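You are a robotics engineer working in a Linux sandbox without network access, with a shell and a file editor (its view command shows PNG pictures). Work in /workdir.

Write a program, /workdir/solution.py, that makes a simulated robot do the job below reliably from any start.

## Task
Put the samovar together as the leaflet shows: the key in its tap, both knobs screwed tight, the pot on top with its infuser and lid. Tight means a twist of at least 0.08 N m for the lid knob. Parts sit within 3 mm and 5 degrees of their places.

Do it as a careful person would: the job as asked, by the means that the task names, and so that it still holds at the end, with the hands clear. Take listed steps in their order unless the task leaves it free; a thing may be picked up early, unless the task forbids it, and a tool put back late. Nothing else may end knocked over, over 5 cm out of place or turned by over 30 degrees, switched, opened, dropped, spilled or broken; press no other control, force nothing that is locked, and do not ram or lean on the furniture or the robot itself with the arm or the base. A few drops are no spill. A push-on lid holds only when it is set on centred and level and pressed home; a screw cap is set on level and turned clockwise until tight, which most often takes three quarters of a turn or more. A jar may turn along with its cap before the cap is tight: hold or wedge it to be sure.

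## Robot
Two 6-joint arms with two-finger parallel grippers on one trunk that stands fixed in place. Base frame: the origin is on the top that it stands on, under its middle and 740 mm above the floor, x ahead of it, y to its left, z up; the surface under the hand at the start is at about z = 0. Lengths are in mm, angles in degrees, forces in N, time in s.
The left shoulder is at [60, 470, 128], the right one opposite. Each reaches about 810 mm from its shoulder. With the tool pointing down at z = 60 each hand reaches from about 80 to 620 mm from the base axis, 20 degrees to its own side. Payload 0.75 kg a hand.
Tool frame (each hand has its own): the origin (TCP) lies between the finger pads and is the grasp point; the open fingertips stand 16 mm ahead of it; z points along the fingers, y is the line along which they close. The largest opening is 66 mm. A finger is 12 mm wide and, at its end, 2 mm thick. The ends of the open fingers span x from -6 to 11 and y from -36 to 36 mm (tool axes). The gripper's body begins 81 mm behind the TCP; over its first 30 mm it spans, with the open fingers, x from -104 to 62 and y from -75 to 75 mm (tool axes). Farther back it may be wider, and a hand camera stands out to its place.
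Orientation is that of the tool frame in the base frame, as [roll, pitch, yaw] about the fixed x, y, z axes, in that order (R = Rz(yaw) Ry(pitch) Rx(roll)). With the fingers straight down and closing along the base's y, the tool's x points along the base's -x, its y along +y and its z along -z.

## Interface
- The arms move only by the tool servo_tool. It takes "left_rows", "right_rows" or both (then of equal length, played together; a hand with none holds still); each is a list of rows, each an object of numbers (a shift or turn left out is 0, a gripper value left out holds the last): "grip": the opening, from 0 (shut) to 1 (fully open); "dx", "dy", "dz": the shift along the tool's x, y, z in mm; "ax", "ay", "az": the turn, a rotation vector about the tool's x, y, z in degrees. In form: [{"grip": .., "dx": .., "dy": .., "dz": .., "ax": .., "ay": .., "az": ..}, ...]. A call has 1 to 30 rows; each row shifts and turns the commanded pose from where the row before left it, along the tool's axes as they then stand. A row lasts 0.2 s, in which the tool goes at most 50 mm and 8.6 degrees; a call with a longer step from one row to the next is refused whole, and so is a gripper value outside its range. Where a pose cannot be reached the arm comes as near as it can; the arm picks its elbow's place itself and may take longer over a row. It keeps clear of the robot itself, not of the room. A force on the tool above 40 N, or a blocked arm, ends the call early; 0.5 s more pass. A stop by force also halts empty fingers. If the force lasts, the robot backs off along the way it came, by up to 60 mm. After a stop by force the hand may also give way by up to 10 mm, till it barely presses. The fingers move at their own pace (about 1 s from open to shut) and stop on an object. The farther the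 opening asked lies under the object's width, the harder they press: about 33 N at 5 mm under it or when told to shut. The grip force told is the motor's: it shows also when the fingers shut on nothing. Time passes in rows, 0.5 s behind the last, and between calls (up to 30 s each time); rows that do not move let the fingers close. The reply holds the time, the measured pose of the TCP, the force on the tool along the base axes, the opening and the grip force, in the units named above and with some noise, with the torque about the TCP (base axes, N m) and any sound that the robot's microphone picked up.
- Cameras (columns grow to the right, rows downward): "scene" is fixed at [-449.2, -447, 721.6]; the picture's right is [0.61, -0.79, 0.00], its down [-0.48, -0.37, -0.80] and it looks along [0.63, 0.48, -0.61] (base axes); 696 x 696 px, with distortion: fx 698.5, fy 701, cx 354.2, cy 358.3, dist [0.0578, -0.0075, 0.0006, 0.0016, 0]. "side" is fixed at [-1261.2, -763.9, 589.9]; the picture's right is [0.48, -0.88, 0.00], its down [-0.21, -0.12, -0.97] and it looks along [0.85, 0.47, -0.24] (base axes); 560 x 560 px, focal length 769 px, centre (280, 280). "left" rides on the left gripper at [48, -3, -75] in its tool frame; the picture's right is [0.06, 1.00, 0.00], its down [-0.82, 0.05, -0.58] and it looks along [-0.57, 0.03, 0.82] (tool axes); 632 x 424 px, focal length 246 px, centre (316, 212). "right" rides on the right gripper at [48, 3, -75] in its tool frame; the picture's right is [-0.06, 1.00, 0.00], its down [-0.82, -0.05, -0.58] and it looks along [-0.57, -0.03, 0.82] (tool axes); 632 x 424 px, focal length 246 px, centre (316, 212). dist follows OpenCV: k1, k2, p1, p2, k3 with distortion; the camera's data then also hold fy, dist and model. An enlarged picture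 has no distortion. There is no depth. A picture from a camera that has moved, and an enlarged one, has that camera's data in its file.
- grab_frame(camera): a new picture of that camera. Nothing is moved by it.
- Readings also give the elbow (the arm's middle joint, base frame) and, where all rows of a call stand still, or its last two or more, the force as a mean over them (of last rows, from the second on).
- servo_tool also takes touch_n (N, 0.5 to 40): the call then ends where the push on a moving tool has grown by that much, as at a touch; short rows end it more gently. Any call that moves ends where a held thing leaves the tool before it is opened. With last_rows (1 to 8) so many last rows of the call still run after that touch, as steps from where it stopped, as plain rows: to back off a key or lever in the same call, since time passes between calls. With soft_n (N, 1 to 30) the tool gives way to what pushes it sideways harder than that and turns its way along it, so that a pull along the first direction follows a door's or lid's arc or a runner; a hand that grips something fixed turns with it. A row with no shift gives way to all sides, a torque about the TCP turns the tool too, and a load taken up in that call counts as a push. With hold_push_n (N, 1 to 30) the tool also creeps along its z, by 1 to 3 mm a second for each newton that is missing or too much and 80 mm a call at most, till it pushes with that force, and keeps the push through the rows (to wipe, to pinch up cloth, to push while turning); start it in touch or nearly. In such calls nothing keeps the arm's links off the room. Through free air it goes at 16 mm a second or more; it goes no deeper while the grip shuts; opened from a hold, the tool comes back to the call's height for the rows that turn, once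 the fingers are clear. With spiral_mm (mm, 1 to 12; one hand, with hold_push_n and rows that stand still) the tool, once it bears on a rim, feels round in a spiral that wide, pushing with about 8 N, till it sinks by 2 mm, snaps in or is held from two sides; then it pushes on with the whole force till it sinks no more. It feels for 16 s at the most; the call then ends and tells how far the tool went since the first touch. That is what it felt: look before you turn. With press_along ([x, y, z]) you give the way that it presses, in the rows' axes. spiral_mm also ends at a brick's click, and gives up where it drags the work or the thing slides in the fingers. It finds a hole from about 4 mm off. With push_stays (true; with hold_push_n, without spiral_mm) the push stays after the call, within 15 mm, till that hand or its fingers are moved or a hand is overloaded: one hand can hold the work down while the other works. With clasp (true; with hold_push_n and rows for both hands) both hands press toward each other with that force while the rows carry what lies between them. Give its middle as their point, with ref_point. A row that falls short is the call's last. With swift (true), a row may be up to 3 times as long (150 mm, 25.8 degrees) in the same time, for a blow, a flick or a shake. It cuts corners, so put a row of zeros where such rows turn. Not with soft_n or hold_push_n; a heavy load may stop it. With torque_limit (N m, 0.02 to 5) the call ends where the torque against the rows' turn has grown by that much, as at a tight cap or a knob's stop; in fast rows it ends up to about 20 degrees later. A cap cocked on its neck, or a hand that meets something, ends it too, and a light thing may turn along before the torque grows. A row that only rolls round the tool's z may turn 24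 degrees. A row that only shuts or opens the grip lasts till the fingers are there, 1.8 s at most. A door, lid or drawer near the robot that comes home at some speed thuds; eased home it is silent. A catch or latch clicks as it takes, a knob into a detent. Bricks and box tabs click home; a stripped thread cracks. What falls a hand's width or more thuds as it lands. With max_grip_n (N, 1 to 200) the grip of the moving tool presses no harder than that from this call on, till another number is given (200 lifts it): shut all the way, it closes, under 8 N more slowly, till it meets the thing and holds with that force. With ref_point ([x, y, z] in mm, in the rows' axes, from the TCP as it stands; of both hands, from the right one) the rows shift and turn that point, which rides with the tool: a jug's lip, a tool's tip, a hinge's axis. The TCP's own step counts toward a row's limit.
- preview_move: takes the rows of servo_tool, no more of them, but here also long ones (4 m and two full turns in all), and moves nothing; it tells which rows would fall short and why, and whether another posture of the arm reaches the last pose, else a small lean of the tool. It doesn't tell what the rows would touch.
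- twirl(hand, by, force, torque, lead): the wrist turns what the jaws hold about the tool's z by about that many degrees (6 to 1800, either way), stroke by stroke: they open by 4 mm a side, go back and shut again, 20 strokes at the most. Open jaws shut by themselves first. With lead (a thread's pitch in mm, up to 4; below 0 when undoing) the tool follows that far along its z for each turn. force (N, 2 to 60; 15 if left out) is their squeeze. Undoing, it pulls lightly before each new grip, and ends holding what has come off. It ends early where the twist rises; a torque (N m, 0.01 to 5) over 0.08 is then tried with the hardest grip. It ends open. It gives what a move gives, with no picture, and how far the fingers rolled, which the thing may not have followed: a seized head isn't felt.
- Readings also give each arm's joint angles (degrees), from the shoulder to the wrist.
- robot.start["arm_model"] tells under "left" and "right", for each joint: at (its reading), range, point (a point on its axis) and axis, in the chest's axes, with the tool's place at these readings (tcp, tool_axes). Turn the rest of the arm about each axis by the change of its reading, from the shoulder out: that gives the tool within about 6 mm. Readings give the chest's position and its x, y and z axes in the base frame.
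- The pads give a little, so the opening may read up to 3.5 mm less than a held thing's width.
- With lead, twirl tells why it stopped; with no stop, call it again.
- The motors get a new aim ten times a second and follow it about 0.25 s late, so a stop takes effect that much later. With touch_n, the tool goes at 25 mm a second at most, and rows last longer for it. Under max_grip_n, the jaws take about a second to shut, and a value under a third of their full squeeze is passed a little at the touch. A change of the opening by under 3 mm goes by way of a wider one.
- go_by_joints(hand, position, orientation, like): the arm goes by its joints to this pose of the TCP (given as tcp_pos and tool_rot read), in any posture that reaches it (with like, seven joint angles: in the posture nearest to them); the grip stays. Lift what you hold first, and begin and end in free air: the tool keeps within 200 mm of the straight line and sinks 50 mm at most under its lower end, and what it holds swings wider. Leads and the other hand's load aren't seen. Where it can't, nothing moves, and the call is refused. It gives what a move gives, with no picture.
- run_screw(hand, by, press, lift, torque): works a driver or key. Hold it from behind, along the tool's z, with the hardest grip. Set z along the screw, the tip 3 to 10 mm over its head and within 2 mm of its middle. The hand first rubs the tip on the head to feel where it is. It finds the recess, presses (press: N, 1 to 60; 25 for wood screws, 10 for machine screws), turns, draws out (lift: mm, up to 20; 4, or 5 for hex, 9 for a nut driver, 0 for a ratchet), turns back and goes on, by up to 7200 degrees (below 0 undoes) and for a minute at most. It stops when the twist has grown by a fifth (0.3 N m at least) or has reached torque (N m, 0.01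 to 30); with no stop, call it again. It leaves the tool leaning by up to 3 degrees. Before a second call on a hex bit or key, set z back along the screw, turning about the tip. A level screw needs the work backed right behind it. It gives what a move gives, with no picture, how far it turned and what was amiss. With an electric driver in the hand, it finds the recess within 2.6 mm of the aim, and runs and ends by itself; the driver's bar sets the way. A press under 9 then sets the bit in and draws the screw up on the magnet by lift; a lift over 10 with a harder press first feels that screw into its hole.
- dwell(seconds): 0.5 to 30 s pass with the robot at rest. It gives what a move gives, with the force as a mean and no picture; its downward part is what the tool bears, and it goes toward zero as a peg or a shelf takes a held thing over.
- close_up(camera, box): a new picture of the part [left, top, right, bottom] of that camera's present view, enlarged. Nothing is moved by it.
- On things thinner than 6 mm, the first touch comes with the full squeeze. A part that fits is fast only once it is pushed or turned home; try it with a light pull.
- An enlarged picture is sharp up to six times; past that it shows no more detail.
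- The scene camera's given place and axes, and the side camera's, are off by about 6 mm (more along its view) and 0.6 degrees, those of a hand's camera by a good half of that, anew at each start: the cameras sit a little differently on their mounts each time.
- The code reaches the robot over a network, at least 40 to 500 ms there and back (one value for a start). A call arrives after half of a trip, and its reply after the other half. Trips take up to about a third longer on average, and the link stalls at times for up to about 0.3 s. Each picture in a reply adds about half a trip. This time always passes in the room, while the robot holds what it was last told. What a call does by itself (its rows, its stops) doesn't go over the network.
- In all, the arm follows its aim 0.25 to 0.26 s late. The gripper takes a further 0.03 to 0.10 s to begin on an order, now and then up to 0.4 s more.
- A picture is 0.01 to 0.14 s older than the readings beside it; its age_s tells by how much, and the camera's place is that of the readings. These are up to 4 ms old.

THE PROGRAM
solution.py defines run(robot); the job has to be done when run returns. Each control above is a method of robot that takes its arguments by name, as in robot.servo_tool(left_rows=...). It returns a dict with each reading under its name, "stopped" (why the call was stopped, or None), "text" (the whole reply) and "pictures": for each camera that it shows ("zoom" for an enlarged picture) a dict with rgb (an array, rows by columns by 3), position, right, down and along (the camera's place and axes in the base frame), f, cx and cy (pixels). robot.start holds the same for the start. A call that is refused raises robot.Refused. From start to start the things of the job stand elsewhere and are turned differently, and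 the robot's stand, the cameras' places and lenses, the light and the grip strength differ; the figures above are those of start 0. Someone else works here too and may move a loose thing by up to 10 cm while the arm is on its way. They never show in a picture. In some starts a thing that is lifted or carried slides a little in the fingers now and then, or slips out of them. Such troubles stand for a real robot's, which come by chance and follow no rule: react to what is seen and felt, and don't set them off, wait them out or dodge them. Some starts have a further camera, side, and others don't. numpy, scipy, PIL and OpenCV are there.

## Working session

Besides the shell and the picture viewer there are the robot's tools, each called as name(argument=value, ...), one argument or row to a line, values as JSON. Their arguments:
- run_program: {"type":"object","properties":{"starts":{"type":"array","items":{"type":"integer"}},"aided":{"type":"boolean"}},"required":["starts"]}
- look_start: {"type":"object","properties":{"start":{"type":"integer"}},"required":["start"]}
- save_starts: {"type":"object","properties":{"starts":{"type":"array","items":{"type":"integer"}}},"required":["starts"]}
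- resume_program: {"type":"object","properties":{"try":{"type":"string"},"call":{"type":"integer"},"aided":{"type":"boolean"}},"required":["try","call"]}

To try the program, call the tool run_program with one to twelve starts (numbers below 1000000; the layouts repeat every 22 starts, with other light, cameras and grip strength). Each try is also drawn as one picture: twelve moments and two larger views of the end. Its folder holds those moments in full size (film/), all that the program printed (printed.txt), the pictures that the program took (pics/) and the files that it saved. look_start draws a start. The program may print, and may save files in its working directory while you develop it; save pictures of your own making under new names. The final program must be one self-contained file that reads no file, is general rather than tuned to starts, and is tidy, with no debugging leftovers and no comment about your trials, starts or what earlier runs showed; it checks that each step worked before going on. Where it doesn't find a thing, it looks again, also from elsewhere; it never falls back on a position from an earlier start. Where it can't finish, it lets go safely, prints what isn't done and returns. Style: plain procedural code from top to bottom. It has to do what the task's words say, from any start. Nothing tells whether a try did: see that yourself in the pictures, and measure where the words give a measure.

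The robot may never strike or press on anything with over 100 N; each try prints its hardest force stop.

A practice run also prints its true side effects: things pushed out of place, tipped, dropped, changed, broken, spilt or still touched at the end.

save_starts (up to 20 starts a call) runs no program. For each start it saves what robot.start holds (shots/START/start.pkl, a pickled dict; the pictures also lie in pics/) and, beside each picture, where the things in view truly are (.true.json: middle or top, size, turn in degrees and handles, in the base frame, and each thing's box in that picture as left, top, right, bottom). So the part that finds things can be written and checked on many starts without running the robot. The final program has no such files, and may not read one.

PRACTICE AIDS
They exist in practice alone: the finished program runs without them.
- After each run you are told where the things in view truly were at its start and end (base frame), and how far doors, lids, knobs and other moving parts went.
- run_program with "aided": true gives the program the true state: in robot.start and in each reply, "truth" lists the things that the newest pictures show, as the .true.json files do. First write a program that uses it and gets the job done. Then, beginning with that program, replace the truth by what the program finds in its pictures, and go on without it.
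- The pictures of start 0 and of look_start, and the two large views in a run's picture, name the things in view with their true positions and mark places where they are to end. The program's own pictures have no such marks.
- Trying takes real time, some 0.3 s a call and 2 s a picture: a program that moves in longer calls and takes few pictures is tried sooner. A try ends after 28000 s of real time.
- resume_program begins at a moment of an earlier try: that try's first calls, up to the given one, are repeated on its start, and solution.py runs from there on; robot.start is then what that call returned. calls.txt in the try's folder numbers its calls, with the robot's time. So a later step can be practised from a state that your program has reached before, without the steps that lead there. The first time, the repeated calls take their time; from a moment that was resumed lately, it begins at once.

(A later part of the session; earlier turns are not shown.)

View /workdir/runs/037_start225/film.png

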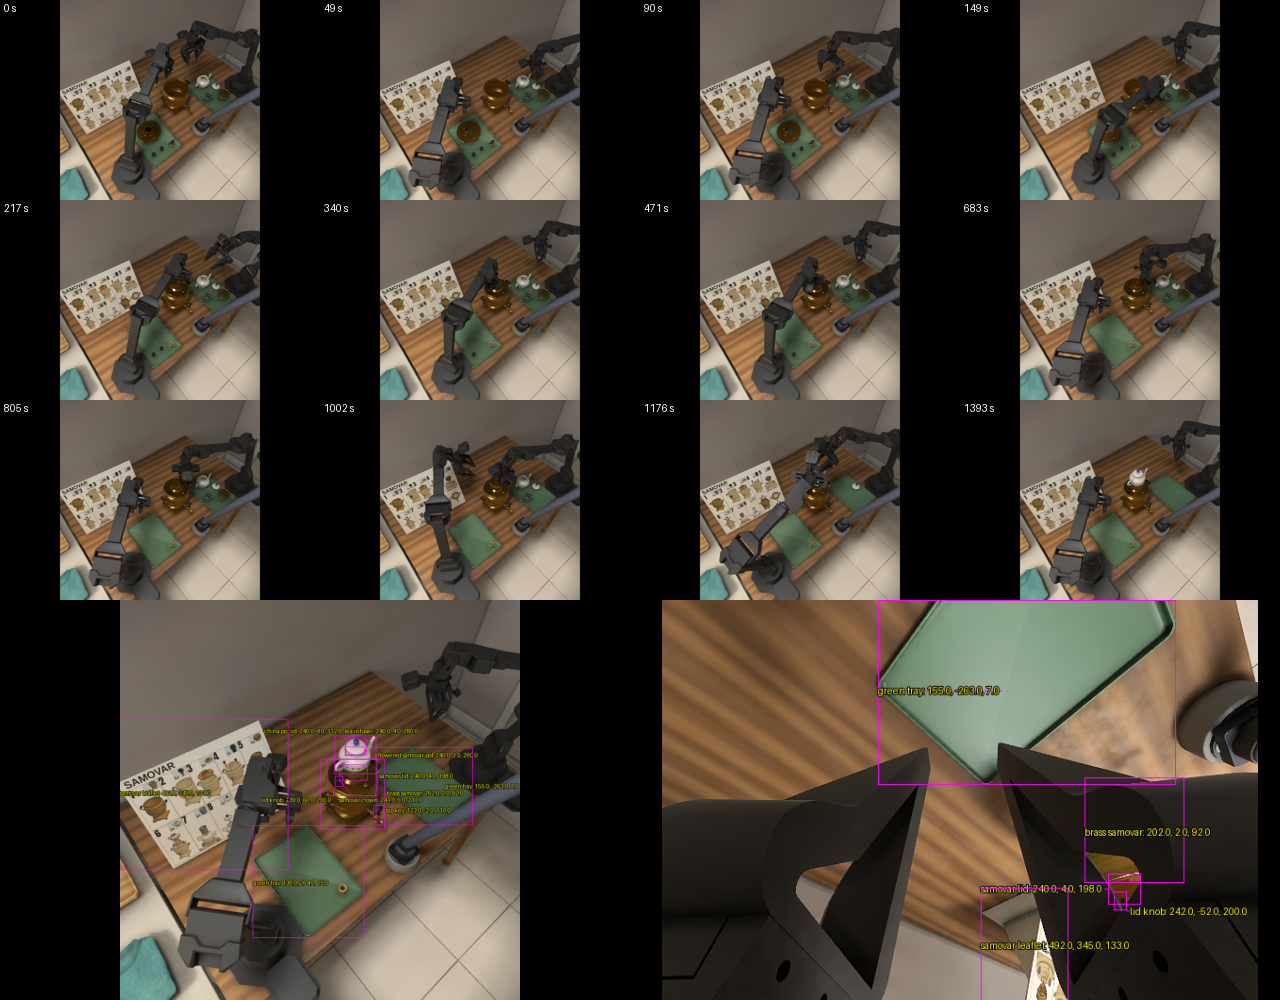

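```bash
cd /workdir && sed -n 900,1430p solution.py
```

```text
        return False
    learn(cell, *finding)
    if name != 'body' and not in_holder(cell, name):
        rest_on_floor(cell, hand, picture, name)
    return True


def rest_on_floor(cell, hand, picture, name):
    """Tells by the colour round a part whether it rests on a tray or on the table."""
    T, slopes = locate(cell, name)
    corners = moved(T, corners_of(name))
    foot = corners[corners[:, 2].argmin()]
    points = ring(PARTS[name]['size'] + 5, foot[2], 36) + moved(T, middle_of(name)[0]) * (1, 1, 0)
    points = moved(inv(where(cell, hand + ' camera')), points)
    points = points[in_view(picture, points, screens_for(cell, hand, None))]
    green = sample(colour_masks(picture)['green'], pixel(picture, points)).sum() / max(len(points), 1)
    slopes = (adjoint(pose(-foot) @ T) @ slopes)[2:3]
    expected = slopes @ cell['doubt'] @ slopes.T + (0.3 if lean(T) < 2 else 1.5) ** 2
    learn(cell, slopes, expected, np.array([TRAY_FLOOR * (green > 0.3) - foot[2]]), np.zeros((1, 1)))


def note_bare(cell, hand, picture):
    """Marks the points of the table that a picture shows to be bare, or under a tray."""
    points = moved(inv(where(cell, hand + ' camera')), FLOOR)
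    seen = in_view(picture, points, screens_for(cell, hand, None)) & (np.linalg.norm(points, axis=1) < 520)
    cell['bare'][seen] = ~sample(colour_masks(picture)['green'], pixel(picture, points[seen]))


def forget(cell, name):
    del cell['pose'][name], cell['parent'][name]


def lose(cell, name):
    """Gives up the pose of a part that has gone or fallen, but keeps where to look first."""
    cell['lost'][name] = where(cell, name)[:2, 3]
    forget(cell, name)


# ---------------------------------------------------------------- keeping clear

FULL_GAP = 66.3
# Upright cylinders round the trunk, and the fence that keeps the hands off the standing leaflet.
TRUNK = [(0, 0, 55, 0, 60), (0, 0, 42, 60, 120), (-25, 0, 40, 120, 250), (-75, 0, 55, 250, 800)]
FENCE_X, FENCE_SLOPE, FENCE_TOP = 365, 0.35, 280
UNSEEN = (250, 0, 150, 0, 190)  # the middle of the table is kept clear of till the samovar has been found


def finger_points(gap):
    sections = [(z, -1.4 - 0.36 * (16 - z), 8.2 + 0.2 * (16 - z), 0.1 * (16 - z), 2.4 + 0.43 * (16 - z))
                for z in (16, 8, 0, -10, -22, -35, -50, -65)]
    return np.array([(x, side * (gap / 2 + y), z) for z, x0, x1, y0, y1 in sections
                     for x in (x0, (x0 + x1) / 2, x1) for y in (y0, y1) for side in (1, -1)])


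HAND_POINTS = np.array([(x, y, z) for x in (-45, -10, 30, 62) for y in (-75, -38, 0, 38, 75) for z in (-81, -125)]
                       + [(x, y, z) for x in (-104, -75) for y in (-35, 0, 35) for z in (-81, -125)]
                       + [(x, y, -66) for x in (40, 60) for y in (-12, 12)], float)


def link_points(frames):
    """Middles of balls, 40 mm in radius, that cover the upper arm, the forearm and the wrist."""
    shoulder, elbow, wrist, tool = [frames[i][:3, 3] for i in (1, 2, 4, 5)]
    return np.r_[np.linspace(shoulder, elbow, 7), np.linspace(elbow, wrist, 7)[1:], [0.7 * wrist + 0.3 * tool]]


def bulk_at(name, T):
    if lean(T) > FALLEN:
        corners, middle = moved(T, corners_of(name)), moved(T, middle_of(name)[0])[:2]
        return [(*middle, np.linalg.norm(corners[:, :2] - middle, axis=1).max(), *np.sort(corners[:, 2])[[0, -1]])]
    return [(*moved(T, (x, y, foot))[:2], r, T[2, 3] + foot, T[2, 3] + top)
            for x, y, r, foot, top in PARTS[name]['bulk']]


def obstacles(cell, hand, but=()):
    """Upright cylinders round all that a hand has to avoid."""
    found = TRUNK + [(*cell[h]['shoulder'][:2], 90, 0, 130) for h in HANDS]
    for name in parts_known(cell):
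        if name not in but and not rides_on(cell, name, hand):
            found += bulk_at(name, where(cell, name))
    if 'body' not in cell['pose']:
        found.append(UNSEEN)
    other = cell[OTHER[hand]]
    frames = arm_frames(other, other['joints'])
    found += [(x, y, 50, z - 50, z + 50) for x, y, z in link_points(frames)[3:]]
    points = moved(frames[-1], np.r_[HAND_POINTS[::3], finger_points(other['gap'])[::12]])
    return np.array(found + [(x, y, 28, z - 28, z + 28) for x, y, z in points])


def room_round(points, cylinders):
    """Least distance from the points to the cylinders, the table and the fence."""
    x, y, z = points.T[:, :, None]
    aside = np.hypot(x - cylinders[:, 0], y - cylinders[:, 1]) - cylinders[:, 2]
    above = np.maximum(cylinders[:, 3] - z, z - cylinders[:, 4])
    apart = np.hypot(np.maximum(aside, 0), np.maximum(above, 0)) + np.minimum(np.maximum(aside, above), 0)
    fence = np.max([FENCE_X + FENCE_SLOPE * z - x, z - FENCE_TOP, -y], 0)
    return min(apart.min(initial=1e3), z.min() - TRAY_FLOOR, fence.min())


def held_points(cell, hand):
    """Points round what the hand holds, in the tool's frame."""
    rings = [moved(cell['pose'][name], ring(r, z, 16) + (x, y, 0))
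             for name in parts_known(cell) if cell['parent'][name] == hand
             for x, y, r, foot, top in PARTS[name]['bulk'] for z in (foot, top)]
    return np.vstack([np.zeros((0, 3)), *rings])


def joints_for(cell, hand, T):
    """The joint readings at which the tool truly is at T."""
    return arm_joints(cell[hand], inv(cell['pose'][hand + ' stand']) @ T) - cell[hand]['error']


def ease(cell, hand, joints):
    """How far, in degrees, a posture is from the joints' limits and from where the waist must swing."""
    reach = LINKS[1] * np.sin(np.radians(joints[1])) + LINKS[2] * np.sin(np.radians(joints[1] + joints[2]))
    return min((joints - LOWEST).min(), (HIGHEST - joints).min(), (reach - 65) / 3)


def room(cell, hand, joints, points, cylinders):
    """Clearance of the arm, the hand and further points that ride with the tool."""
    frames = [cell['pose'][hand + ' stand'] @ frame for frame in arm_frames(cell[hand], joints + cell[hand]['error'])]
    links, body = link_points(frames), moved(frames[-1], np.r_[HAND_POINTS, points])
    own = (np.linalg.norm(body[:, None] - links[:5], axis=2) - (82, 70, 60, 55, 55)).min()
    foot = np.linalg.norm(arm_frames(cell[hand], joints)[-1][:2, 3] - cell[hand]['shoulder'][:2]) - 106
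    return min(room_round(body, cylinders), room_round(links[5:], cylinders) - 40, own, foot)


# ---------------------------------------------------------------- moving

SLACK = np.array([0.15, 1.0, 0.4, 0.15, 0.2, 0.15])  # what a joint's command loses where it turns back


def note_reply(cell, reply):
    cell['reply'] = reply
    for hand in HANDS:
        note_joints(cell, hand, read_tool(reply, hand))
        cell[hand]['gap'] = reply[hand + '_finger_gap']


def drive(cell, hand, postures, **options):
    """Commands the arm through these joint readings, one a row; True if a torque limit ended it."""
    arm = cell[hand]
    for first in range(0, len(postures), 30):
        rows, command = [], arm['command']
        for joints in postures[first:first + 30]:
            T = arm_frames(arm, joints)[-1]
            rows.append(dict(zip(('dx', 'dy', 'dz', 'ax', 'ay', 'az'), between(command, T).tolist())))
            arm['way'] = np.clip(arm['way'] + 2 * (joints - arm_joints(arm, command)) / SLACK, -1, 1)
            command = T
        reply = cell['robot'].servo_tool(**{hand + '_rows': rows}, **options)
        note_reply(cell, reply)
        arm['command'] = command
        if reply['stopped'] or 'out of reach' in reply['text']:
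            arm['command'] = read_tool(reply, hand)
            if 'torque_limit' in options and 'torque' in (reply['stopped'] or ''):
                return True
            if reply['stopped'] or np.linalg.norm(between(arm['command'], arm_frames(arm, postures[-1])[-1])) > 15:
                raise RuntimeError(reply['stopped'] or 'a pose was out of reach')
            break
    return False


def set_gap(cell, hand, gap):
    rows = [dict(grip=float(np.clip(gap / FULL_GAP, 0, 1))), {}]
    note_reply(cell, cell['robot'].servo_tool(**{hand + '_rows': rows}))


def paced(arm, corners, speed):
    """Postures, one a row, along straight stretches in joint space, easing in and out."""
    fine = np.vstack([np.linspace(a, b, 30) for a, b in zip(corners, corners[1:])])
    tools = [arm_frames(arm, joints)[-1] for joints in fine]
    steps = np.array([between(A, B) for A, B in zip(tools, tools[1:])])
    cost = np.max([np.linalg.norm(steps[:, :3], axis=1) / speed, np.linalg.norm(steps[:, 3:], axis=1) / 7,
                   abs(np.diff(fine, axis=0)).max(1) / 9], 0)
    done = np.r_[0, np.cumsum(cost + 1e-9)]
    count = int(done[-1]) + 4
    pace = np.minimum(np.minimum(np.arange(count) + 1, count - np.arange(count)), 3)
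    marks = np.cumsum(pace) / pace.sum() * done[-1]
    return list(np.array([np.interp(marks, done, column) for column in fine.T]).T)


def find_route(cell, hand, goal, clearance):
    """The shortest chain of clear stretches in joint space to a tool pose, by way of raised and random postures."""
    arm, cylinders, rng = cell[hand], obstacles(cell, hand), np.random.default_rng(0)
    points = np.r_[finger_points(arm['gap']), held_points(cell, hand)]
    ends = arm['joints'], joints_for(cell, hand, goal)
    end_room = [room(cell, hand, joints, points, cylinders) for joints in ends]

    def is_free(joints):
        wanted = min([clearance] + [space - 2 + abs(joints - end).max() for space, end in zip(end_room, ends)])
        return room(cell, hand, joints, points, cylinders) >= wanted

    @cache
    def is_clear(a, b):
        return all(map(is_free, np.linspace(nodes[a], nodes[b], int(abs(nodes[b] - nodes[a]).max() / 2.5) + 2)[1:]))

    nodes = [joints_for(cell, hand, pose((0, 0, up)) @ T) for up in (20, 40, 80, 130, 200)
             for T in (where(cell, hand), goal)]
    nodes += list(np.linspace(*ends, 300) + rng.normal(0, 1, (300, 6)) * (20, 25, 25, 15, 25, 15))
    nodes = np.array([*ends, *(joints for joints in nodes if ease(cell, hand, joints) > -3 and is_free(joints))])
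    lengths = np.linalg.norm((nodes[:, None] - nodes) * (2, 2, 2, 1, 1, 0.5), axis=2) + 15
    for _ in range(1500):
        before, chain = dijkstra(lengths, indices=0, return_predecessors=True)[1], [1]
        while chain[0] > 0:
            chain.insert(0, before[chain[0]])
        if chain[0] < 0:
            break
        blocked = next((stretch for stretch in zip(chain, chain[1:]) if not is_clear(*stretch)), None)
        if blocked is None:
            return list(nodes[chain])
        lengths[blocked] = np.inf
    return []


def travel(cell, hand, goal):
    """Goes to a tool pose through free air, more slowly with a load."""
    arm, route = cell[hand], find_route(cell, hand, goal, 22) or find_route(cell, hand, goal, 12)
    if not route:
        raise RuntimeError('no clear way')
    route[0] = arm_joints(arm, arm['command'])
    drive(cell, hand, paced(arm, route, 25 if len(held_points(cell, hand)) else 40) + [route[-1]] * 3)


def slack_for(arm, step):
    """What must be added to a step of the joints' commands to overcome their friction."""
    return SLACK / 2 * (np.sign(step) - arm['way']) * np.minimum(abs(step) / 0.2, 1)


def glide(cell, hand, goal, speed=8):
    """Goes straight toward a tool pose as far as the arm reaches, keeping the command's lead over the joints."""
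    arm, T = cell[hand], where(cell, hand)
    twist = between(T, goal)
    count = int(max(np.linalg.norm(twist[:3]) / speed, np.linalg.norm(twist[3:]) / 3)) + 1
    path = [joints_for(cell, hand, twisted(T, twist * (k + 1) / count)) for k in range(count)]
    least = min(ease(cell, hand, arm['joints']) - 1, -3)
    path = list(takewhile(lambda joints: ease(cell, hand, joints) > least, path)) or [arm['joints']]
    lead = arm_joints(arm, arm['command']) - arm['joints'] + slack_for(arm, path[-1] - arm['joints'])
    drive(cell, hand, [joints + lead for joints in path + path[-1:] * 2])


def steer(cell, hand, miss, point):
    """One small step that moves a frame riding with the tool by a twist, sparing joints that would turn back."""
    arm = cell[hand]
    weight = np.array([1, 1, 1, 1.5, 1.5, 1.2])
    slopes = weight[:, None] * (adjoint(inv(point)) @ arm_slopes(arm_frames(arm, arm['joints'] + arm['error'])))
    damping = np.full(6, 0.3)
    for _ in range(2):
        step = np.linalg.solve(slopes.T @ slopes + np.diag(damping), slopes.T @ (weight * miss))
        damping = 0.3 + 3 * (SLACK * (np.sign(step) - arm['way'])) ** 2
    step, before = step * (abs(step) > 0.025), arm['joints']
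    drive(cell, hand, [arm_joints(arm, arm['command']) + np.clip(step + slack_for(arm, step), -2.5, 2.5)] * 3)
    arm['way'] = np.where((arm['joints'] - before) * np.sign(step) > 0.08, np.sign(step), arm['way'])


def push_felt(cell, hand):
    return cell['reply'].get(hand + '_mean force', cell['reply'][hand + '_ft_force'])[2]


def settle(cell, hand, goal, point, within=0.6, along=1.5):
    """Steers till a frame riding with the tool is at the goal, less exactly along its z, or bears on something."""
    for _ in range(10):
        miss = between(where(cell, hand) @ point, goal)
        there = np.hypot(*miss[:2]) < within and abs(miss[2]) < along and np.linalg.norm(miss[3:]) < 1.2
        if there or push_felt(cell, hand) > 15:
            return
        miss[2] -= np.clip(miss[2], -along / 2, along / 2)
        steer(cell, hand, 0.75 * miss, point)


def vantage(cell, hand, target, distance, sights, bearing=0, keep_off=()):
    """A free tool pose whose camera sees a point past the fingers, as near to the wishes as can be.

    sights are angles from straight down, the best first; bearing turns the view away from the arm's own line.
    """
    arm, cylinders = cell[hand], np.array([*obstacles(cell, hand), *keep_off])
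    points = np.r_[finger_points(FULL_GAP), held_points(cell, hand)]
    outward = np.degrees(np.arctan2(*(np.asarray(target) - arm['shoulder'])[1::-1]))
    best, best_merit = None, -np.inf
    for rank, sight in enumerate(sights):
        for aside in range(-90, 91, 15):
            for farther in (0, 30, 60):
                spot_in_tool = arm['mount'][:3, 3] + (distance + farther) * rot((0, -12, 0))[:, 2]
                T = pointing(target, outward + bearing + aside, sight - 12) @ pose(-spot_in_tool)
                joints = joints_for(cell, hand, T)
                margin = min(ease(cell, hand, joints) - 2, room(cell, hand, joints, points, cylinders) - 25)
                merit = min(margin, 10) - 4 * rank - abs(aside) / 6 - farther / 6
                if margin > 0 and merit > best_merit:
                    best, best_merit = T, merit
    return best


def park(cell, hand):
    goal = pointing((210, 300 * SIDE[hand], 260), -48 * SIDE[hand], 0)
    if abs(joints_for(cell, hand, goal) - cell[hand]['joints']).max() > 4:
        travel(cell, hand, goal)


# ---------------------------------------------------------------- finding the parts

LOOSE = dict(left=('lid', 'key', 'left knob', 'right knob'), right=('pot', 'crown', 'pot lid', 'infuser'))
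# Points on the left side of the table that are looked at in turn; those on the right mirror them.
SURVEY = [(170, 255), (75, 295), (70, 200), (250, 210), (190, 350), (140, 130), (300, 320), (300, 130), (0, 300),
          (120, 20), (10, 140), (400, 170), (400, 320), (390, 20)]


def lose_moved(cell, hand, name=None):
    """Gives up the loose parts in view, but for this one, that no longer stand where they were; True if any."""
    near = [other for other in LOOSE[hand]
            if other != name and is_loose(cell, other) and share_visible(cell, hand, other) > 0.6]
    picture = photo(cell, hand) if near else None
    gone = [other for other in near
            if match_part(cell, hand, picture, other)[0] < GOOD_FIT and not look(cell, hand, other)]
    for other in gone:
        lose(cell, other)
    return bool(gone)


def seen_from_aside(cell, hand, name):
    """Checks from a second side a part that has been found anew; if it is not there, the hand goes back."""
    back, expected = where(cell, hand), where(cell, name)
    goal = vantage(cell, hand, moved(expected, middle_of(name)[0]), 190, (35, 25, 45, 0, -10))
    if goal is not None:
        travel(cell, hand, goal)
        if look(cell, hand, name) is False:
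            forget(cell, name)
            if not confirm(cell, hand, name, expected):
                travel(cell, hand, back)
    return name in cell['pose']


def spot(cell, hand, names):
    """Searches the present view for those of the parts that are not known."""
    squares = [(x, y) for x in range(-60, 521, 40) for y in range(-480, 481, 40)]
    for name in names:
        if name not in cell['pose']:
            picture = photo(cell, hand)
            note_bare(cell, hand, picture)
            poses = likely_poses(cell, hand, picture, name, squares)
            for guess in three_apart(poses, lambda T: moved(T, middle_of(name)[0])[:2], 15):
                if confirm(cell, hand, name, guess) and (name not in cell['lost'] or seen_from_aside(cell, hand, name)):
                    break


def survey(cell, hand, names):
    """Looks at place after place on the hand's side till these parts are found, first where they were lost."""
    hints = [place for name, place in cell['lost'].items() if name in names and name not in cell['pose']]
    for x, y in hints + [(x, y * SIDE[hand]) for x, y in SURVEY]:
        if all(name in cell['pose'] for name in names) and cell[hand]['measured']:
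            return
        park(cell, OTHER[hand])
        goal = vantage(cell, hand, (x, y, 0), 250, (10, 0, 20, -10, 30))
        if goal is not None:
            travel(cell, hand, goal)
            cell[hand]['measured'] = cell[hand]['measured'] or look_at_fingers(cell, hand)
            if cell['lost']:
                lose_moved(cell, hand)
            spot(cell, hand, names)


def find_part(cell, name):
    """Searches the side of the table where a part belongs or was lost and, if need be, the other one."""
    own = 'left' if name in LOOSE['left'] else 'right'
    first = own if name not in cell['lost'] or cell['lost'][name][1] * SIDE[own] > 0 else OTHER[own]
    for hand in (first, OTHER[first]):
        survey(cell, hand, LOOSE[hand] + (name,) * (hand != own))
        if name in cell['pose']:
            return
    raise RuntimeError('it was not found')


def find_body(cell, hands):
    """Finds the samovar and its tap from above."""
    for x, y in ((250, 10), (200, 60), (300, -60), (200, -60), (300, 60)):
        for hand in hands:
            park(cell, OTHER[hand])
            goal = vantage(cell, hand, (x, y, 150), 290, (25, 35, 45))
            if goal is None:
                continue
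            travel(cell, hand, goal)
            spot(cell, hand, ['body'])
            if 'body' in cell['pose']:
                if 'tap' not in cell['pose']:
                    set_thing(cell, 'tap', 'body', pose(PARTS['tap']['seat']), spread(0.4, 0.7, 0.7, 0.2, 0.2, 0.2))
                if look(cell, hand, 'tap'):
                    return
                forget(cell, 'body')
    raise RuntimeError('the samovar was not found')


def measure_body(cell, hands):
    """Finds the samovar and looks at it from several sides, which also shows the errors of the arms' readings."""
    find_body(cell, hands)
    for hand in hands:
        park(cell, OTHER[hand])
        for bearing in (-30, 30):
            goal = vantage(cell, hand, moved(where(cell, 'body'), (0, -20, 120)), 250, (30, 40, 50), bearing)
            if goal is not None:
                travel(cell, hand, goal)
                for name in ('body', 'tap'):
                    look(cell, hand, name)


# ---------------------------------------------------------------- gripping

FEASIBLE = -8  # the least merit of a grip that is tried
TURN_COST = {0: 0, 180: 10, 360: np.inf}  # by a part's symmetry, the merit lost by seating it the other way round


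def nearer_hand(cell, name):
    return min(HANDS, key=lambda hand: np.linalg.norm(where(cell, name)[:3, 3] - cell[hand]['shoulder']))


def width_at(name, grip):
    """How wide a part is between the fingers at a grip: the tool's pose in the part's frame."""
    height = moved(grip, PARTS[name]['pad'])[2]
    return min(PARTS[name]['pinches'], key=lambda pinch: abs(pinch[0][2] - height))[1]


def open_gap(name, width):
    return min(width + (9 if PARTS[name]['size'] < 20 else 14), FULL_GAP)


def grip_merit(cell, hand, name, T, grip, rise, cylinders):
    """How well a grip suits a part at T, going straight up and backing off: clear of things, easy for the joints."""
    fingers, own = finger_points(open_gap(name, width_at(name, grip))), np.array(bulk_at(name, T))
    margin, space, awkward = 25, 18, 0
    for tool in (T @ grip, pose((0, 0, rise)) @ T @ grip, T @ grip @ pose((0, 0, -55))):
        joints = joints_for(cell, hand, tool)
        margin = min(margin, ease(cell, hand, joints))
        if margin < 0:
            return -np.inf
        off_table = moved(inv(tool), np.maximum(moved(tool, fingers), (-np.inf, -np.inf, 20)))
        space = min(space, room(cell, hand, joints, off_table, cylinders), room_round(moved(tool, HAND_POINTS), own))
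        awkward = max(awkward, abs(joints[3]) / 12 + abs(joints[5]) / 60)
    return margin / 2.5 + space - 10 * max(4 - space, 0) - awkward


def grips_round(name, point, tilt):
    """The grips with one tilt all round a part's axis; a rim can be pinched on either side of the hand."""
    azimuths = (90, 270) if name == 'key' and point == PARTS[name]['grip'] else range(0, 360, 15)
    return [[pose(turn=(0, 0, a)) @ pointing(p, 0, tilt) @ pose(np.negative(PARTS[name]['pad'])) for a in azimuths]
            for p in {point, (point[0], -point[1], point[2])}]


def times_failed(cell, tool, per_degree=1):
    """How often a grip has failed near this tool pose, a degree of turn counting as so many mm."""
    return sum(np.linalg.norm(between(tool, other) * np.repeat((1, per_degree), 3)) < 9 for other in cell['failed'])


def turns_on_seat(cell, name):
    """The headings that a part may have on its seat; of those that can be told apart, the nearest comes first."""
    symmetry, off = PARTS[name]['symmetry'], inv(where(cell, name)) @ seat_of(cell, name)
    turns = [pose(turn=(0, 0, angle)) for angle in range(0, 360, symmetry or 10)]
    return sorted(turns, key=lambda turn: abs(heading(off @ turn))) if symmetry else turns


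def plan_grip(cell, hand, name):
    """The grip that suits both the part's place and its seat best, if any; near the shoulder it leans inward."""
    part, here, seat = PARTS[name], where(cell, name), seat_of(cell, name) @ turns_on_seat(cell, name)[0]
    cylinders = obstacles(cell, hand, [name])
    wished = np.interp(np.hypot(*(here[:2, 3] - cell[hand]['shoulder'][:2])), (123, 150), (-40, 0))
    best, best_merit = None, -30
    for tilt in part['tilts']:
        for grips in grips_round(name, part['grip'], tilt):
            picks, places = [[grip_merit(cell, hand, name, T, grip, rise, cylinders) for grip in grips]
                             for T, rise in ((here, 45), (seat, part['entry'] + 25))]
            for grip, pick, place in zip(grips, picks, places):
                place = max(place, max(places) - TURN_COST[part['symmetry']])
                merit = min(pick, place) + 0.3 * (pick + place) - 15 * times_failed(cell, here @ grip)
                merit -= max(tilt - wished, 2 * (wished - tilt)) / (3 if wished else 6)
                if merit > best_merit and place > 0:
                    best, best_merit = grip, merit
    return best


def plan_pinch(cell, hand, name):
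    """A grip on a fallen part from which the hand can seat it or stand it up, or else at least move it."""
    here, cylinders = where(cell, name), obstacles(cell, hand, [name])
    floor, options = moved(here, corners_of(name))[:, 2].min(), []
    for point, width, tilts in PARTS[name]['pinches']:
        for tilt in {*tilts, *np.negative(tilts)}:
            for grip in sum(grips_round(name, point, tilt), []):
                tool = here @ grip
                if tool[2, 2] < -0.5 and abs(tool[2, 1]) < (0.2 if width > 10 else 0.4):
                    back = max(floor + 1.5 - moved(tool, finger_points(width))[:, 2].min(), 0) / -tool[2, 2]
                    grip = grip @ pose((0, 0, -back))
                    merit = grip_merit(cell, hand, name, here, grip, 45, cylinders)
                    if merit > FEASIBLE and back < 6:
                        cost = max(abs(tilt), 40) + back + 15 * times_failed(cell, here @ grip) - merit
                        options.append((times_failed(cell, here @ grip, 0) // 2, cost, grip))
    options.sort(key=lambda option: option[:2])
    grips = [grip for failures, _, grip in options if failures == options[0][0]]
    for grip in grips[:12]:
        if plan_turn(cell, hand, name, grip) is not None or plan_rest(cell, hand, name, grip, [0]) is not None:
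            return grip
    return grips[0] if grips else None


def plan_turn(cell, hand, name, grip):
    """Of the headings that a part may have on its seat, the one that suits the hand best, if any does."""
    part, cylinders = PARTS[name], obstacles(cell, hand, [name])
    seat = pose((0, 0, release_height(name, grip))) @ seat_of(cell, name)
    if width_at(name, grip) != part['pinches'][0][1] or lean(grip) < 117:
        return None
    turns = turns_on_seat(cell, name)
    merits = [grip_merit(cell, hand, name, seat @ turn, grip, part['entry'] + 25, cylinders) for turn in turns]
    if merits[0] > max(max(merits) - TURN_COST[part['symmetry']], 0):
        return turns[0]
    return turns[np.argmax(merits)] if max(merits) > FEASIBLE else None


def holds(cell, hand):
    return abs(cell[hand]['gap'] - cell['width'] + 1) < min(3.5, cell['width'] / 2)


def must_see(cell, hand, name):
    """Measures a part again; a loose one that is not seen as expected may lie otherwise, or have gone."""
    if look(cell, hand, name) is False:
        if is_loose(cell, name):
            expected = where(cell, name)
            lose(cell, name)
            confirm(cell, hand, name, expected)
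        raise RuntimeError('it is no longer where it was')


def take_hold(cell, hand, name, grip):
    """Closes in on a part, looking at it on the way, and shuts the fingers on it."""
    tool = pose()
    cell.update(width=width_at(name, grip), share=0.8, mishaps=0)
    park(cell, OTHER[hand])
    cell['failed'].append(where(cell, name) @ grip)
    travel(cell, hand, where(cell, name) @ grip @ pose((0, 0, -55)))
```

```bash
cd /workdir && sed -n 1430,1964p solution.py
```

```text
    travel(cell, hand, where(cell, name) @ grip @ pose((0, 0, -55)))
    set_gap(cell, hand, open_gap(name, cell['width']))
    must_see(cell, hand, name)
    if is_loose(cell, name) and lose_moved(cell, hand, name):
        raise RuntimeError('things beside it have been moved')
    settle(cell, hand, where(cell, name) @ grip @ pose((0, 0, -45)), tool, 2, 10)
    cell['task'] = hand, name
    glide(cell, hand, where(cell, name) @ grip @ pose((0, 0, -22)))
    must_see(cell, hand, name)
    settle(cell, hand, where(cell, name) @ grip @ pose((0, 0, -18)), tool, 1.2, 6)
    glide(cell, hand, where(cell, name) @ grip @ pose((0, 0, -3)), 5)
    settle(cell, hand, where(cell, name) @ grip, tool, 0.7, 0.9)
    if np.linalg.norm(between(where(cell, hand), where(cell, name) @ grip)[:3]) > 5:
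        raise RuntimeError('the fingers did not get to it')
    set_gap(cell, hand, 0)
    if not holds(cell, hand):
        raise RuntimeError('the grip missed')
    cell['failed'].pop()


def make_room(cell, name):
    """Moves the nearest of the smaller loose parts away from one that is hemmed in; False if none is near."""
    middle, radius = middle_of(name)
    near = [(np.linalg.norm(where(cell, other)[:3, 3] - moved(where(cell, name), middle)), other)
            for other in LOOSE['left'] + LOOSE['right']
            if is_loose(cell, other) and PARTS[other]['size'] < PARTS[name]['size']]
    if not near or min(near)[0] > radius + 50:
        return False
    other = min(near)[1]
    cell['tried'].append((100, where(cell, other)[:3, 3]))
    pick_up(cell, other)
    set_down(cell, cell['parent'][other], other)
    return True


def choose_grip(cell, name):
    """The hand and the grip for a part: the nearer hand if it can get at it."""
    plan = plan_pinch if lean(where(cell, name)) > FALLEN else plan_grip
    for hand in (nearer_hand(cell, name), OTHER[nearer_hand(cell, name)]):
        park(cell, OTHER[hand])
        grip = plan(cell, hand, name)
        if grip is not None:
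            return hand, grip
    if is_loose(cell, name) and not make_room(cell, name):
        lose(cell, name)
    raise RuntimeError('no grip is in reach')


def pick_up(cell, name):
    """Finds a part, grips it, lifts it, away from the shoulder if near it, and measures it in the fingers."""
    find_part(cell, name)
    hand, grip = choose_grip(cell, name)
    take_hold(cell, hand, name, grip)
    here = where(cell, name)
    if in_holder(cell, name):
        set_thing(cell, 'holder', None, here, spread(1, 1, 0.3, 0, 0, 0))
    elif is_loose(cell, name) and lean(here) < 5:
        cell['emptied'].append((PARTS[name]['size'], here[:3, 3]))
    hand_over(cell, name, hand, held_doubt(name, 1))
    outward = (where(cell, hand)[:3, 3] - cell[hand]['shoulder']) * (1, 1, 0)
    lift = unit(outward) * max(135 - np.linalg.norm(outward), 0) + (0, 0, 45)
    glide(cell, hand, pose(lift) @ where(cell, hand), 6)
    loosen(cell, hand, spread(0.02, 0.2, 0.2, 0.1, 0.2, 0.1))
    must_hold(cell, hand, name)


def must_hold(cell, hand, name):
    if not holds(cell, hand) or not measure_load(cell, hand, name):
        raise RuntimeError('it is not seen in the hand')


# ---------------------------------------------------------------- setting down

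def seat_of(cell, name):
    """A part's place on its support: upright, with the samovar's heading, and as near its axis as may be."""
    part, body = PARTS[name], where(cell, 'body')
    place = moved(where(cell, part['support']), part['seat'])
    inward = (body[:3, 3] - place) * (1, 1, 0)
    return pose(place + unit(inward) * min(np.linalg.norm(inward), part.get('play', 0) / 2), (0, 0, heading(body)))


def release_height(name, grip):
    """How far over its seat a part is let go: where the thread begins, or where the fingertips meet the pot."""
    if name == 'infuser':
        tips = moved(grip, [(x, 0, 16) for x in (-1.4, 8.2)])
        return max(PARTS[name]['entry'] - tips[:, 2].min(), 0)
    return THREAD * ('knob' in name)


def lower(cell, hand, point, seat):
    """Lowers a frame of the load along a seat's axis till the load rests; returns its height over the seat."""
    heights, pushes = [], []
    for _ in range(70):
        miss = between(where(cell, hand) @ point, seat)
        heights.append(-miss[2])
        pushes.append(push_felt(cell, hand))
        stalled = sum(height - heights[-1] < 1.2 for height in heights[:-1])
        push = pushes[-1] - max(np.median(pushes), 2)
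        if heights[-1] < -1.5 or stalled > (2 if heights[-1] < 1.5 else 4 if push > 0 else 8) or (stalled and push > 5):
            break
        miss *= 0.6
        miss[2] = -2
        steer(cell, hand, miss, point)
    return heights[-1]


def measure_over_seat(cell, hand, name):
    """Measures a held part and what bears it from both hands; returns how far that shifted the one on the other."""
    support = PARTS[name]['support']
    before, seen = relative(cell, support, name)[0], []
    must_hold(cell, hand, name)
    for eye, enough in ((OTHER[hand], 0.4), (hand, 0.3)):
        if 'support' in PARTS[support] and 'knob' not in name:
            seen.append(look(cell, eye, PARTS[support]['support'], 0.4))
        seen.append(look(cell, eye, support, enough))
    if False in seen and True not in seen:
        forget(cell, 'body')
        raise RuntimeError('the samovar is no longer where it was')
    look(cell, OTHER[hand], name, 0.45)
    return np.hypot(*between(before, relative(cell, support, name)[0])[:2])


def is_on_stud(cell, hand, name):
    """Whether a knob that has come to rest in the hand is seen on its stud, not beside it."""
    loosen(cell, hand, PLAY / 8)
    measure_over_seat(cell, hand, name)
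    return np.hypot(*between(seat_of(cell, name), where(cell, name))[:2]) < 3 and lean(where(cell, name)) < 8


def bring_home(cell, hand, name, turn):
    """Carries the held part over its seat and lowers it till it rests there."""
    entry = PARTS[name]['entry']

    def seat(up):
        return pose((0, 0, up)) @ seat_of(cell, name) @ turn

    travel(cell, hand, seat(entry + 25) @ inv(cell['pose'][name]))
    for _ in range(3):
        measure_over_seat(cell, hand, name)
        settle(cell, hand, seat(entry + 18), cell['pose'][name], 2, 8)
        glide(cell, hand, seat(entry + 7) @ inv(cell['pose'][name]), 4)
        for _ in range(3):
            surprise = measure_over_seat(cell, hand, name)
            settle(cell, hand, seat(entry + 5), cell['pose'][name], 0.6, 2.5)
            if surprise < 1.5:
                break
        height = lower(cell, hand, cell['pose'][name], seat(release_height(name, inv(cell['pose'][name]))))
        loosen(cell, 'body', spread(0.5, 0.5, 0, 0, 0, 0.2))
        if height < (5 if entry > 15 else 2.5) and ('knob' not in name or is_on_stud(cell, hand, name)):
            return
        glide(cell, hand, seat(entry + 20) @ inv(cell['pose'][name]), 4)
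        loosen(cell, hand, PLAY / 4)
    raise RuntimeError('it did not go into its place')


def let_go(cell, hand, name):
    set_gap(cell, hand, open_gap(name, cell['width']))
    glide(cell, hand, where(cell, hand) @ pose((0, 0, -55)), 6)
    cell['task'] = None


def free_spots(cell, hand, name):
    """Where a part may be put down: where parts as large have stood, and on the widest bare places by the hand."""
    cylinders, covered, wide = obstacles(cell, hand, [name]), FLOOR[~cell['bare']], []
    for x, y, _ in FLOOR[cell['bare']]:
        if 70 < x < 330 and 0 < y * SIDE[hand] < 200:
            clear = min(room_round(np.array([(x, y, 70), (x, y, 155)]), cylinders),
                        np.linalg.norm(covered - (x, y, 0), axis=1).min(initial=1e3))
            if clear > middle_of(name)[1] + 12:
                wide.append((-clear, x, y))
    spots = [spot for size, spot in cell['emptied'] if size >= PARTS[name]['size']]
    return spots + three_apart([np.array((x, y, 0)) for _, x, y in sorted(wide)], np.asarray, 90)


def ways_down(cell, name, grip, tilt, spots):
    """Poses for a part with this tilt between the fingers: on these spots, or in its holder."""
    part, corners = PARTS[name], corners_of(name)
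    turns = [pose(turn=(0, 0, a)) @ pose(turn=tilt * unit(grip[:3, 1] * (1, 1, 0))) for a in range(0, 360, 15)]
    if name == 'key' and tilt == 0 and 'holder' in cell['pose']:
        return [pose(where(cell, 'holder')[:3, 3]) @ turn for turn in turns]
    if abs(tilt) > part['rights'] and min(abs(abs(tilt) - np.abs(part['lies']))) > 12:
        return []
    return [resting(name, turn, spot, corners) for spot in spots for turn in turns if (turn @ grip)[2, 2] < -0.4]


def plan_rest(cell, hand, name, grip, tilts):
    """A free pose on the table for a part, with the first of the tilts that lets it stand or be gripped better."""
    part, corners, spots = PARTS[name], corners_of(name)[::5], free_spots(cell, hand, name)
    best, best_merit = None, -np.inf
    for tilt in tilts:
        cylinders = obstacles(cell, hand, [name] + ['holder'] * (name == 'key' and tilt == 0))
        stands = abs(tilt) <= max(part['rights'], FALLEN)
        for T in ways_down(cell, name, grip, tilt, spots):
            merit = grip_merit(cell, hand, name, T, grip, 45, cylinders)
            if merit > FEASIBLE and room_round(moved(T, corners) + (0, 0, 20), cylinders) > 10:
                middle = moved(T, middle_of(name)[0])[:2]
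                merit -= 10 * all(np.hypot(*(middle - spot[:2])) > 15 for _, spot in cell['emptied'])
                merit -= sum(cost for cost, spot in cell['tried'] if np.hypot(*(middle - spot[:2])) < 15)
                for turn, slant in () if stands else ((0, 40), (180, -30)):
                    tool = pointing(moved(T, part['grip']), np.degrees(np.arctan2(*-T[1::-1, 2])) + turn, slant)
                    merit += max(grip_merit(cell, hand, name, T, inv(T) @ tool, 45, cylinders), -30)
                if merit > best_merit:
                    best, best_merit = T, merit
        if best is not None and (stands or best_merit > -5):
            break
    return best


def measure_holder(cell, hand):
    """Looks past the key in the hand at its holder, which may have slid with the tray; returns its place."""
    loosen(cell, 'holder', spread(4, 4, 0, 0, 0, 0))
    goal = vantage(cell, hand, where(cell, 'holder')[:3, 3] + (45, 0, 0), 170, (25, 15, 35, 5))
    if goal is not None:
        travel(cell, hand, goal)
        look(cell, hand, 'holder')
    return where(cell, 'holder')[:3, 3]


def set_down(cell, hand, name):
    """Puts the held part on the table, to be found and gripped anew."""
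    park(cell, OTHER[hand])
    rest = plan_rest(cell, hand, name, inv(cell['pose'][name]), sorted(range(-175, 181, 5), key=abs))
    if rest is None:
        raise RuntimeError('there is no place to put it down')
    if name == 'key' and lean(rest) < FALLEN and 'holder' in cell['pose']:
        rest[:3, 3] = measure_holder(cell, hand)
    level = inv(rest) @ pose(rest[:3, 3])
    travel(cell, hand, pose((0, 0, 40)) @ rest @ inv(cell['pose'][name]))
    measure_load(cell, hand, name)
    settle(cell, hand, pose(rest[:3, 3] + (0, 0, 28)), cell['pose'][name] @ level, 0.8, 5)
    blocked = lower(cell, hand, cell['pose'][name] @ level, pose(rest[:3, 3] - (0, 0, 4))) > 18
    cell['tried'].append((30 if blocked else 10, moved(rest, middle_of(name)[0])))
    if blocked:
        glide(cell, hand, pose((0, 0, 25)) @ where(cell, hand), 4)
        raise RuntimeError('something is in the way under it')
    lose(cell, name)
    let_go(cell, hand, name)


def watch(cell, hand, name, seat):
    """Brings the other hand to where its camera sees the part go onto its seat."""
    other = OTHER[hand]
    points = moved(seat @ inv(cell['pose'][name]), np.r_[HAND_POINTS[::3], [(0, 0, 0)]])
    keep_off = [(x, y, 45, z - 40, z + 110) for x, y, z in points] + bulk_at(name, pose((0, 0, 30)) @ seat)
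    goal = vantage(cell, other, moved(seat, (0, 0, 15 + PARTS[name]['entry'])), 170 + PARTS[name]['size'],
                   (65, 55, 75, 45, 35), 0, keep_off)
    if goal is not None:
        travel(cell, other, goal)


def is_seated(cell, hand, name, rise):
    """Measures where a part has come to rest on its support, and tells whether that is this far over its seat."""
    part = PARTS[name]
    place = inv(where(cell, part['support'])) @ pose((0, 0, rise)) @ seat_of(cell, name)
    place = pose(place[:3, 3], (0, 0, heading(place) if part['symmetry'] else 0))
    set_thing(cell, name, part['support'], place, spread(2, 2, 2, 2, 2, 3 if part['symmetry'] else 0.01))
    loosen(cell, hand, PLAY / 4)
    for eye in (hand, OTHER[hand]):
        look(cell, eye, part['support'], 0.4)
    if not any([look(cell, eye, name) for eye in (hand, OTHER[hand])]):
        loosen(cell, name, spread(3, 3, 6, 8, 8, 8 if part['symmetry'] else 0))
        if not any([look(cell, eye, name) for eye in (hand, OTHER[hand])]):
            return None
    off = between(place, cell['pose'][name])
    return bool(np.linalg.norm(off[:3]) < 3 and np.linalg.norm(off[3:]) < 4.5)


def look_again(cell, name, rise):
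    """Checks from another side a part that was left on its support; one that is not seen there is lost."""
    hand = nearer_hand(cell, name)
    goal = vantage(cell, hand, moved(seat_of(cell, name), (0, 0, 20)), 190, (45, 35, 55, 25))
    if goal is not None:
        travel(cell, hand, goal)
    seated = is_seated(cell, hand, name, rise)
    if seated is None:
        lose(cell, name)
    return seated


def get_in_hand(cell, name):
    """Grips a part, setting it down and gripping anew till the grip suits its seat. Returns the hand and the turn."""
    for _ in range(5):
        if cell['parent'].get(name) not in HANDS:
            pick_up(cell, name)
        hand = cell['parent'][name]
        turn = plan_turn(cell, hand, name, inv(cell['pose'][name]))
        if turn is not None:
            return hand, turn
        set_down(cell, hand, name)
    raise RuntimeError('no grip suits its place')


def fit_part(cell, name):
    """Takes a part from where it is to its seat."""
    rise = THREAD * ('knob' in name)
    if cell['parent'].get(name) == PARTS[name]['support'] and look_again(cell, name, rise):
        return
    hand, turn = get_in_hand(cell, name)
    watch(cell, hand, name, seat_of(cell, name) @ turn)
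    bring_home(cell, hand, name, turn)
    hand_over(cell, name, PARTS[name]['support'], np.zeros((6, 6)))
    let_go(cell, hand, name)
    if not is_seated(cell, hand, name, rise):
        raise RuntimeError('it is not seen to sit right')


# ---------------------------------------------------------------- keeping the parts in line

SHIFT = spread(1.2, 1.2, 0.05, 0.05, 0.05, 2)  # of a part that slides on its seat


def measure_all(cell, hand, carrier):
    """Measures a part and all that it carries; returns those that are seen."""
    return [name for name in parts_known(cell) if rides_on(cell, name, carrier) and look(cell, hand, name, 0.35)]


def face_samovar(cell, hand):
    """Goes to where the camera sees the whole samovar and measures its parts; returns those that are seen."""
    goal = vantage(cell, hand, moved(where(cell, 'body'), (0, -10, 160)), 290, (35, 45, 25))
    if goal is not None:
        travel(cell, hand, goal)
    loosen(cell, hand, PLAY)
    return measure_all(cell, hand, 'body')


def look_over(cell, name, hands):
    """Measures how the parts, level on their seats, have shifted and turned; True if this part is seen."""
    loosen(cell, 'body', spread(2, 2, 0, 0, 0, 2))
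    for other, part in PARTS.items():
        if 'play' in part and rides_on(cell, other, 'body'):
            set_thing(cell, other, part['support'], pose(part['seat'], (0, 0, heading(cell['pose'][other]))),
                      spread(part['play'], part['play'], 0.3, 0.1, 0.1, 5 if part['symmetry'] else 0.01))
    return any([name in face_samovar(cell, hand) for hand in hands])


def out_of_line(cell, name):
    """The twist that would bring a seated part to the samovar's axis and heading."""
    T, body = where(cell, name), where(cell, 'body')
    turn = heading(inv(T) @ body) if PARTS[name]['symmetry'] else 0
    return np.r_[between(T, pose((*body[:2, 3], T[2, 3])))[:2], 0, 0, 0, turn]


def nudge(cell, name):
    """Grips a seated part and slides it into line while the other hand watches."""
    hand, grip = choose_grip(cell, name)
    take_hold(cell, hand, name, grip)
    loosen(cell, name, SHIFT)
    face_samovar(cell, OTHER[hand])
    for _ in range(6):
        miss = out_of_line(cell, name)
        if np.hypot(*miss[:2]) < 0.6 and abs(miss[5]) < 0.8:
            break
        point, goal = inv(where(cell, hand)) @ where(cell, name), twisted(where(cell, name), 0.8 * miss)
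        for _ in range(2):
            steer(cell, hand, 0.8 * between(where(cell, hand) @ point, goal), point)
        slid = between(where(cell, name), where(cell, hand) @ point) * (1, 1, 0, 0, 0, 1)
        cell['pose'][name] = twisted(cell['pose'][name], slid)
        loosen(cell, name, SHIFT)
        if not measure_all(cell, OTHER[hand], name):
            break
    let_go(cell, hand, name)
    is_seated(cell, hand, name, 0)


def square(cell, name):
    """Brings a part that the work has shifted or turned back in line, asking less with each try."""
    for slack in (1, 1.3, 1.6, 1.9):
        level = cell['parent'].get(name) == PARTS[name]['support'] and lean(where(cell, name)) < 3.5
        if not level or not look_over(cell, name, HANDS):
            fit_part(cell, name)
            continue
        miss = out_of_line(cell, name) / slack
        if np.hypot(*miss[:2]) < PARTS[name]['within'] and abs(miss[5]) < 2.2:
            return
        nudge(cell, name)
    raise RuntimeError('it does not stay in line with the samovar')


# ---------------------------------------------------------------- screwing the knobs on

TIGHT = 0.145  # N m beyond the friction of a free turn; the task asks for 0.08
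ROLL = np.eye(6)[5]


def twist_felt(cell, hand):
    return -np.dot(cell['reply'][hand + '_wrist_torque'], read_tool(cell['reply'], hand)[:3, 2])


def roll_on(cell, hand, pace, free):
    """Rolls the wrist clockwise to its limit, degree by degree where the twist rises; True once the knob is tight."""
    arm, careful, felt = cell[hand], 0, [0, 0]
    posture = arm_joints(arm, arm['command']) * (1 - ROLL)
    while arm['joints'][5] < HIGHEST[5] - 8 or (careful and arm['joints'][5] < HIGHEST[5]):
        roll = arm_joints(arm, arm['command'])[5]
        if careful:
            drive(cell, hand, [posture + (roll + 1) * ROLL] * 2)
            careful -= 1
            felt.append(twist_felt(cell, hand))
            if np.mean(felt[-3:]) > np.median(free) + TIGHT:
                return True
        else:
            angles = np.minimum(np.arange(roll + pace, HIGHEST[5] - 3 + pace, pace)[:29], HIGHEST[5] - 3)
            rows = [posture + angle * ROLL for angle in (*angles, angles[-1])]
            if drive(cell, hand, rows, torque_limit=0.07) or twist_felt(cell, hand) > np.median(free) + 0.08:
                careful = 25
            else:
                free.append(twist_felt(cell, hand))
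    return False


def bear_down(cell, hand, depth):
    """Commands the tool to this depth under where it is, which makes the soft arm press."""
    arm = cell[hand]
    lowered = pose((0, 0, read_tool(cell['reply'], hand)[2, 3] - depth - arm['command'][2, 3])) @ arm['command']
    drive(cell, hand, [np.r_[arm_joints(arm, lowered)[:5], arm['joints'][5]]] * 3)


def turn_stroke(cell, hand, pace, free):
    """One stroke of the wrist, pressing down so that the lid stays put; True once the knob is tight."""
    bear_down(cell, hand, 9)
    tight = roll_on(cell, hand, pace, free)
    bear_down(cell, hand, -2)
    return tight


def over_knob(cell, hand, name):
    """The upright tool pose on a knob with the wrist wound back as far as it goes."""
    grip = pointing(KNOB['grip'], 0, 0) @ pose((0, 0, -11))
    tools = [pose(where(cell, name)[:3, 3], (0, 0, turn)) @ grip for turn in range(0, 360, 5)]
    return min(tools, key=lambda tool: (joints_for(cell, hand, tool)[5] - LOWEST[5] - 4) % 360)


def grip_again(cell, hand, name):
    """Opens, winds the wrist back, measures the knob and shuts on it again."""
    arm = cell[hand]
    set_gap(cell, hand, open_gap(name, cell['width']))
    joints = arm_joints(arm, arm['command'])
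    wound = np.r_[joints[:5], joints_for(cell, hand, over_knob(cell, hand, name))[5]]
    drive(cell, hand, [*np.linspace(joints, wound, int(abs(wound - joints)[5] / 8) + 3), wound, wound])
    loosen(cell, hand, PLAY)
    loosen(cell, 'lid', SHIFT / 6)
    loosen(cell, name, spread(0, 0, 0.7, 0, 0, 0))
    must_see(cell, hand, name)
    look(cell, hand, 'lid', 0.2)
    settle(cell, hand, over_knob(cell, hand, name), pose(), 1, 1.2)
    set_gap(cell, hand, 0)
    if not holds(cell, hand):
        raise RuntimeError('the grip missed')


def screw_tight(cell, name):
    """Screws a knob that stands on its stud down, stroke by stroke, more slowly as it nears the lid."""
    if cell['parent'].get(name) != 'lid':
        fit_part(cell, name)
    hand, free = nearer_hand(cell, name), [0.04]
    set_thing(cell, name, 'lid', pose((0, 0, THREAD / 2)) @ pose(PARTS[name]['seat']), spread(0.3, 0.3, 2, 1, 1, 0.01))
    take_hold(cell, hand, name, inv(where(cell, name)) @ over_knob(cell, hand, name))
    for pace in (8, 8, 8, 5, 3, 3, 3, 3):
        if turn_stroke(cell, hand, pace, free):
            let_go(cell, hand, name)
            look_over(cell, 'lid', [hand])
            if not is_seated(cell, hand, name, 0):
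                raise RuntimeError('it is not seen to sit right')
            return
        grip_again(cell, hand, name)
    raise RuntimeError('it does not get tight')


# ---------------------------------------------------------------- the job

STEPS = [(fit_part, 'key'), (fit_part, 'lid'), (fit_part, 'left knob'), (screw_tight, 'left knob'),
         (fit_part, 'right knob'), (screw_tight, 'right knob'), (square, 'lid'), (fit_part, 'crown'),
         (fit_part, 'pot'), (fit_part, 'infuser'), (square, 'pot'), (fit_part, 'pot lid'), (square, 'pot lid')]


def recover(cell, wanted):
    """After a mishap: goes on once if the wanted part is still seen in the hand, else puts it down or lets go."""
    if cell['task'] is None:
        return
    hand, name = cell['task']
    loosen(cell, hand, PLAY)
    if cell['parent'].get(name) == hand:
        set_gap(cell, hand, 0)
        if holds(cell, hand):
            cell['mishaps'] += 1
            if not measure_load(cell, hand, name) or cell['mishaps'] > 1 or name != wanted:
                set_down(cell, hand, name)
            return
        support = PARTS[name]['support']
        ready = 'body' in cell['pose'] and rides_on(cell, support, 'body')
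        if ready and np.hypot(*between(seat_of(cell, name), where(cell, name))[:2]) < 30:
            hand_over(cell, name, support, np.zeros((6, 6)))
        else:
            lose(cell, name)
    let_go(cell, hand, name)


def prepare(cell):
    """Finds whatever is not known: the parts on both sides, and the samovar."""
    for hand in HANDS:
        if not cell[hand]['measured']:
            park(cell, hand)
            survey(cell, hand, LOOSE[hand])
    if 'body' not in cell['pose']:
        measure_body(cell, [hand for hand in HANDS if not len(held_points(cell, hand))])


def attempt(cell, step, name, tries):
    """Does a step, recovering from its mishaps; True if it is done."""
    for _ in range(tries):
        try:
            recover(cell, name)
            step(cell, name)
            return True
        except Exception as trouble:
            print(f'{name}: {trouble}')
    return False


def run(robot):
    cell, to_do = new_cell(robot), list(STEPS)

    def next_step(cell, name):
        prepare(cell)
        to_do[0][0](cell, name)

    while to_do and attempt(cell, next_step, to_do[0][1], 8):
        del to_do[0]
    for hand in HANDS:
        attempt(cell, park, hand, 3)
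    if to_do:
        print('Not done:', ', '.join(dict.fromkeys(name for _, name in to_do)))
    else:
        print('The samovar is put together.')
```

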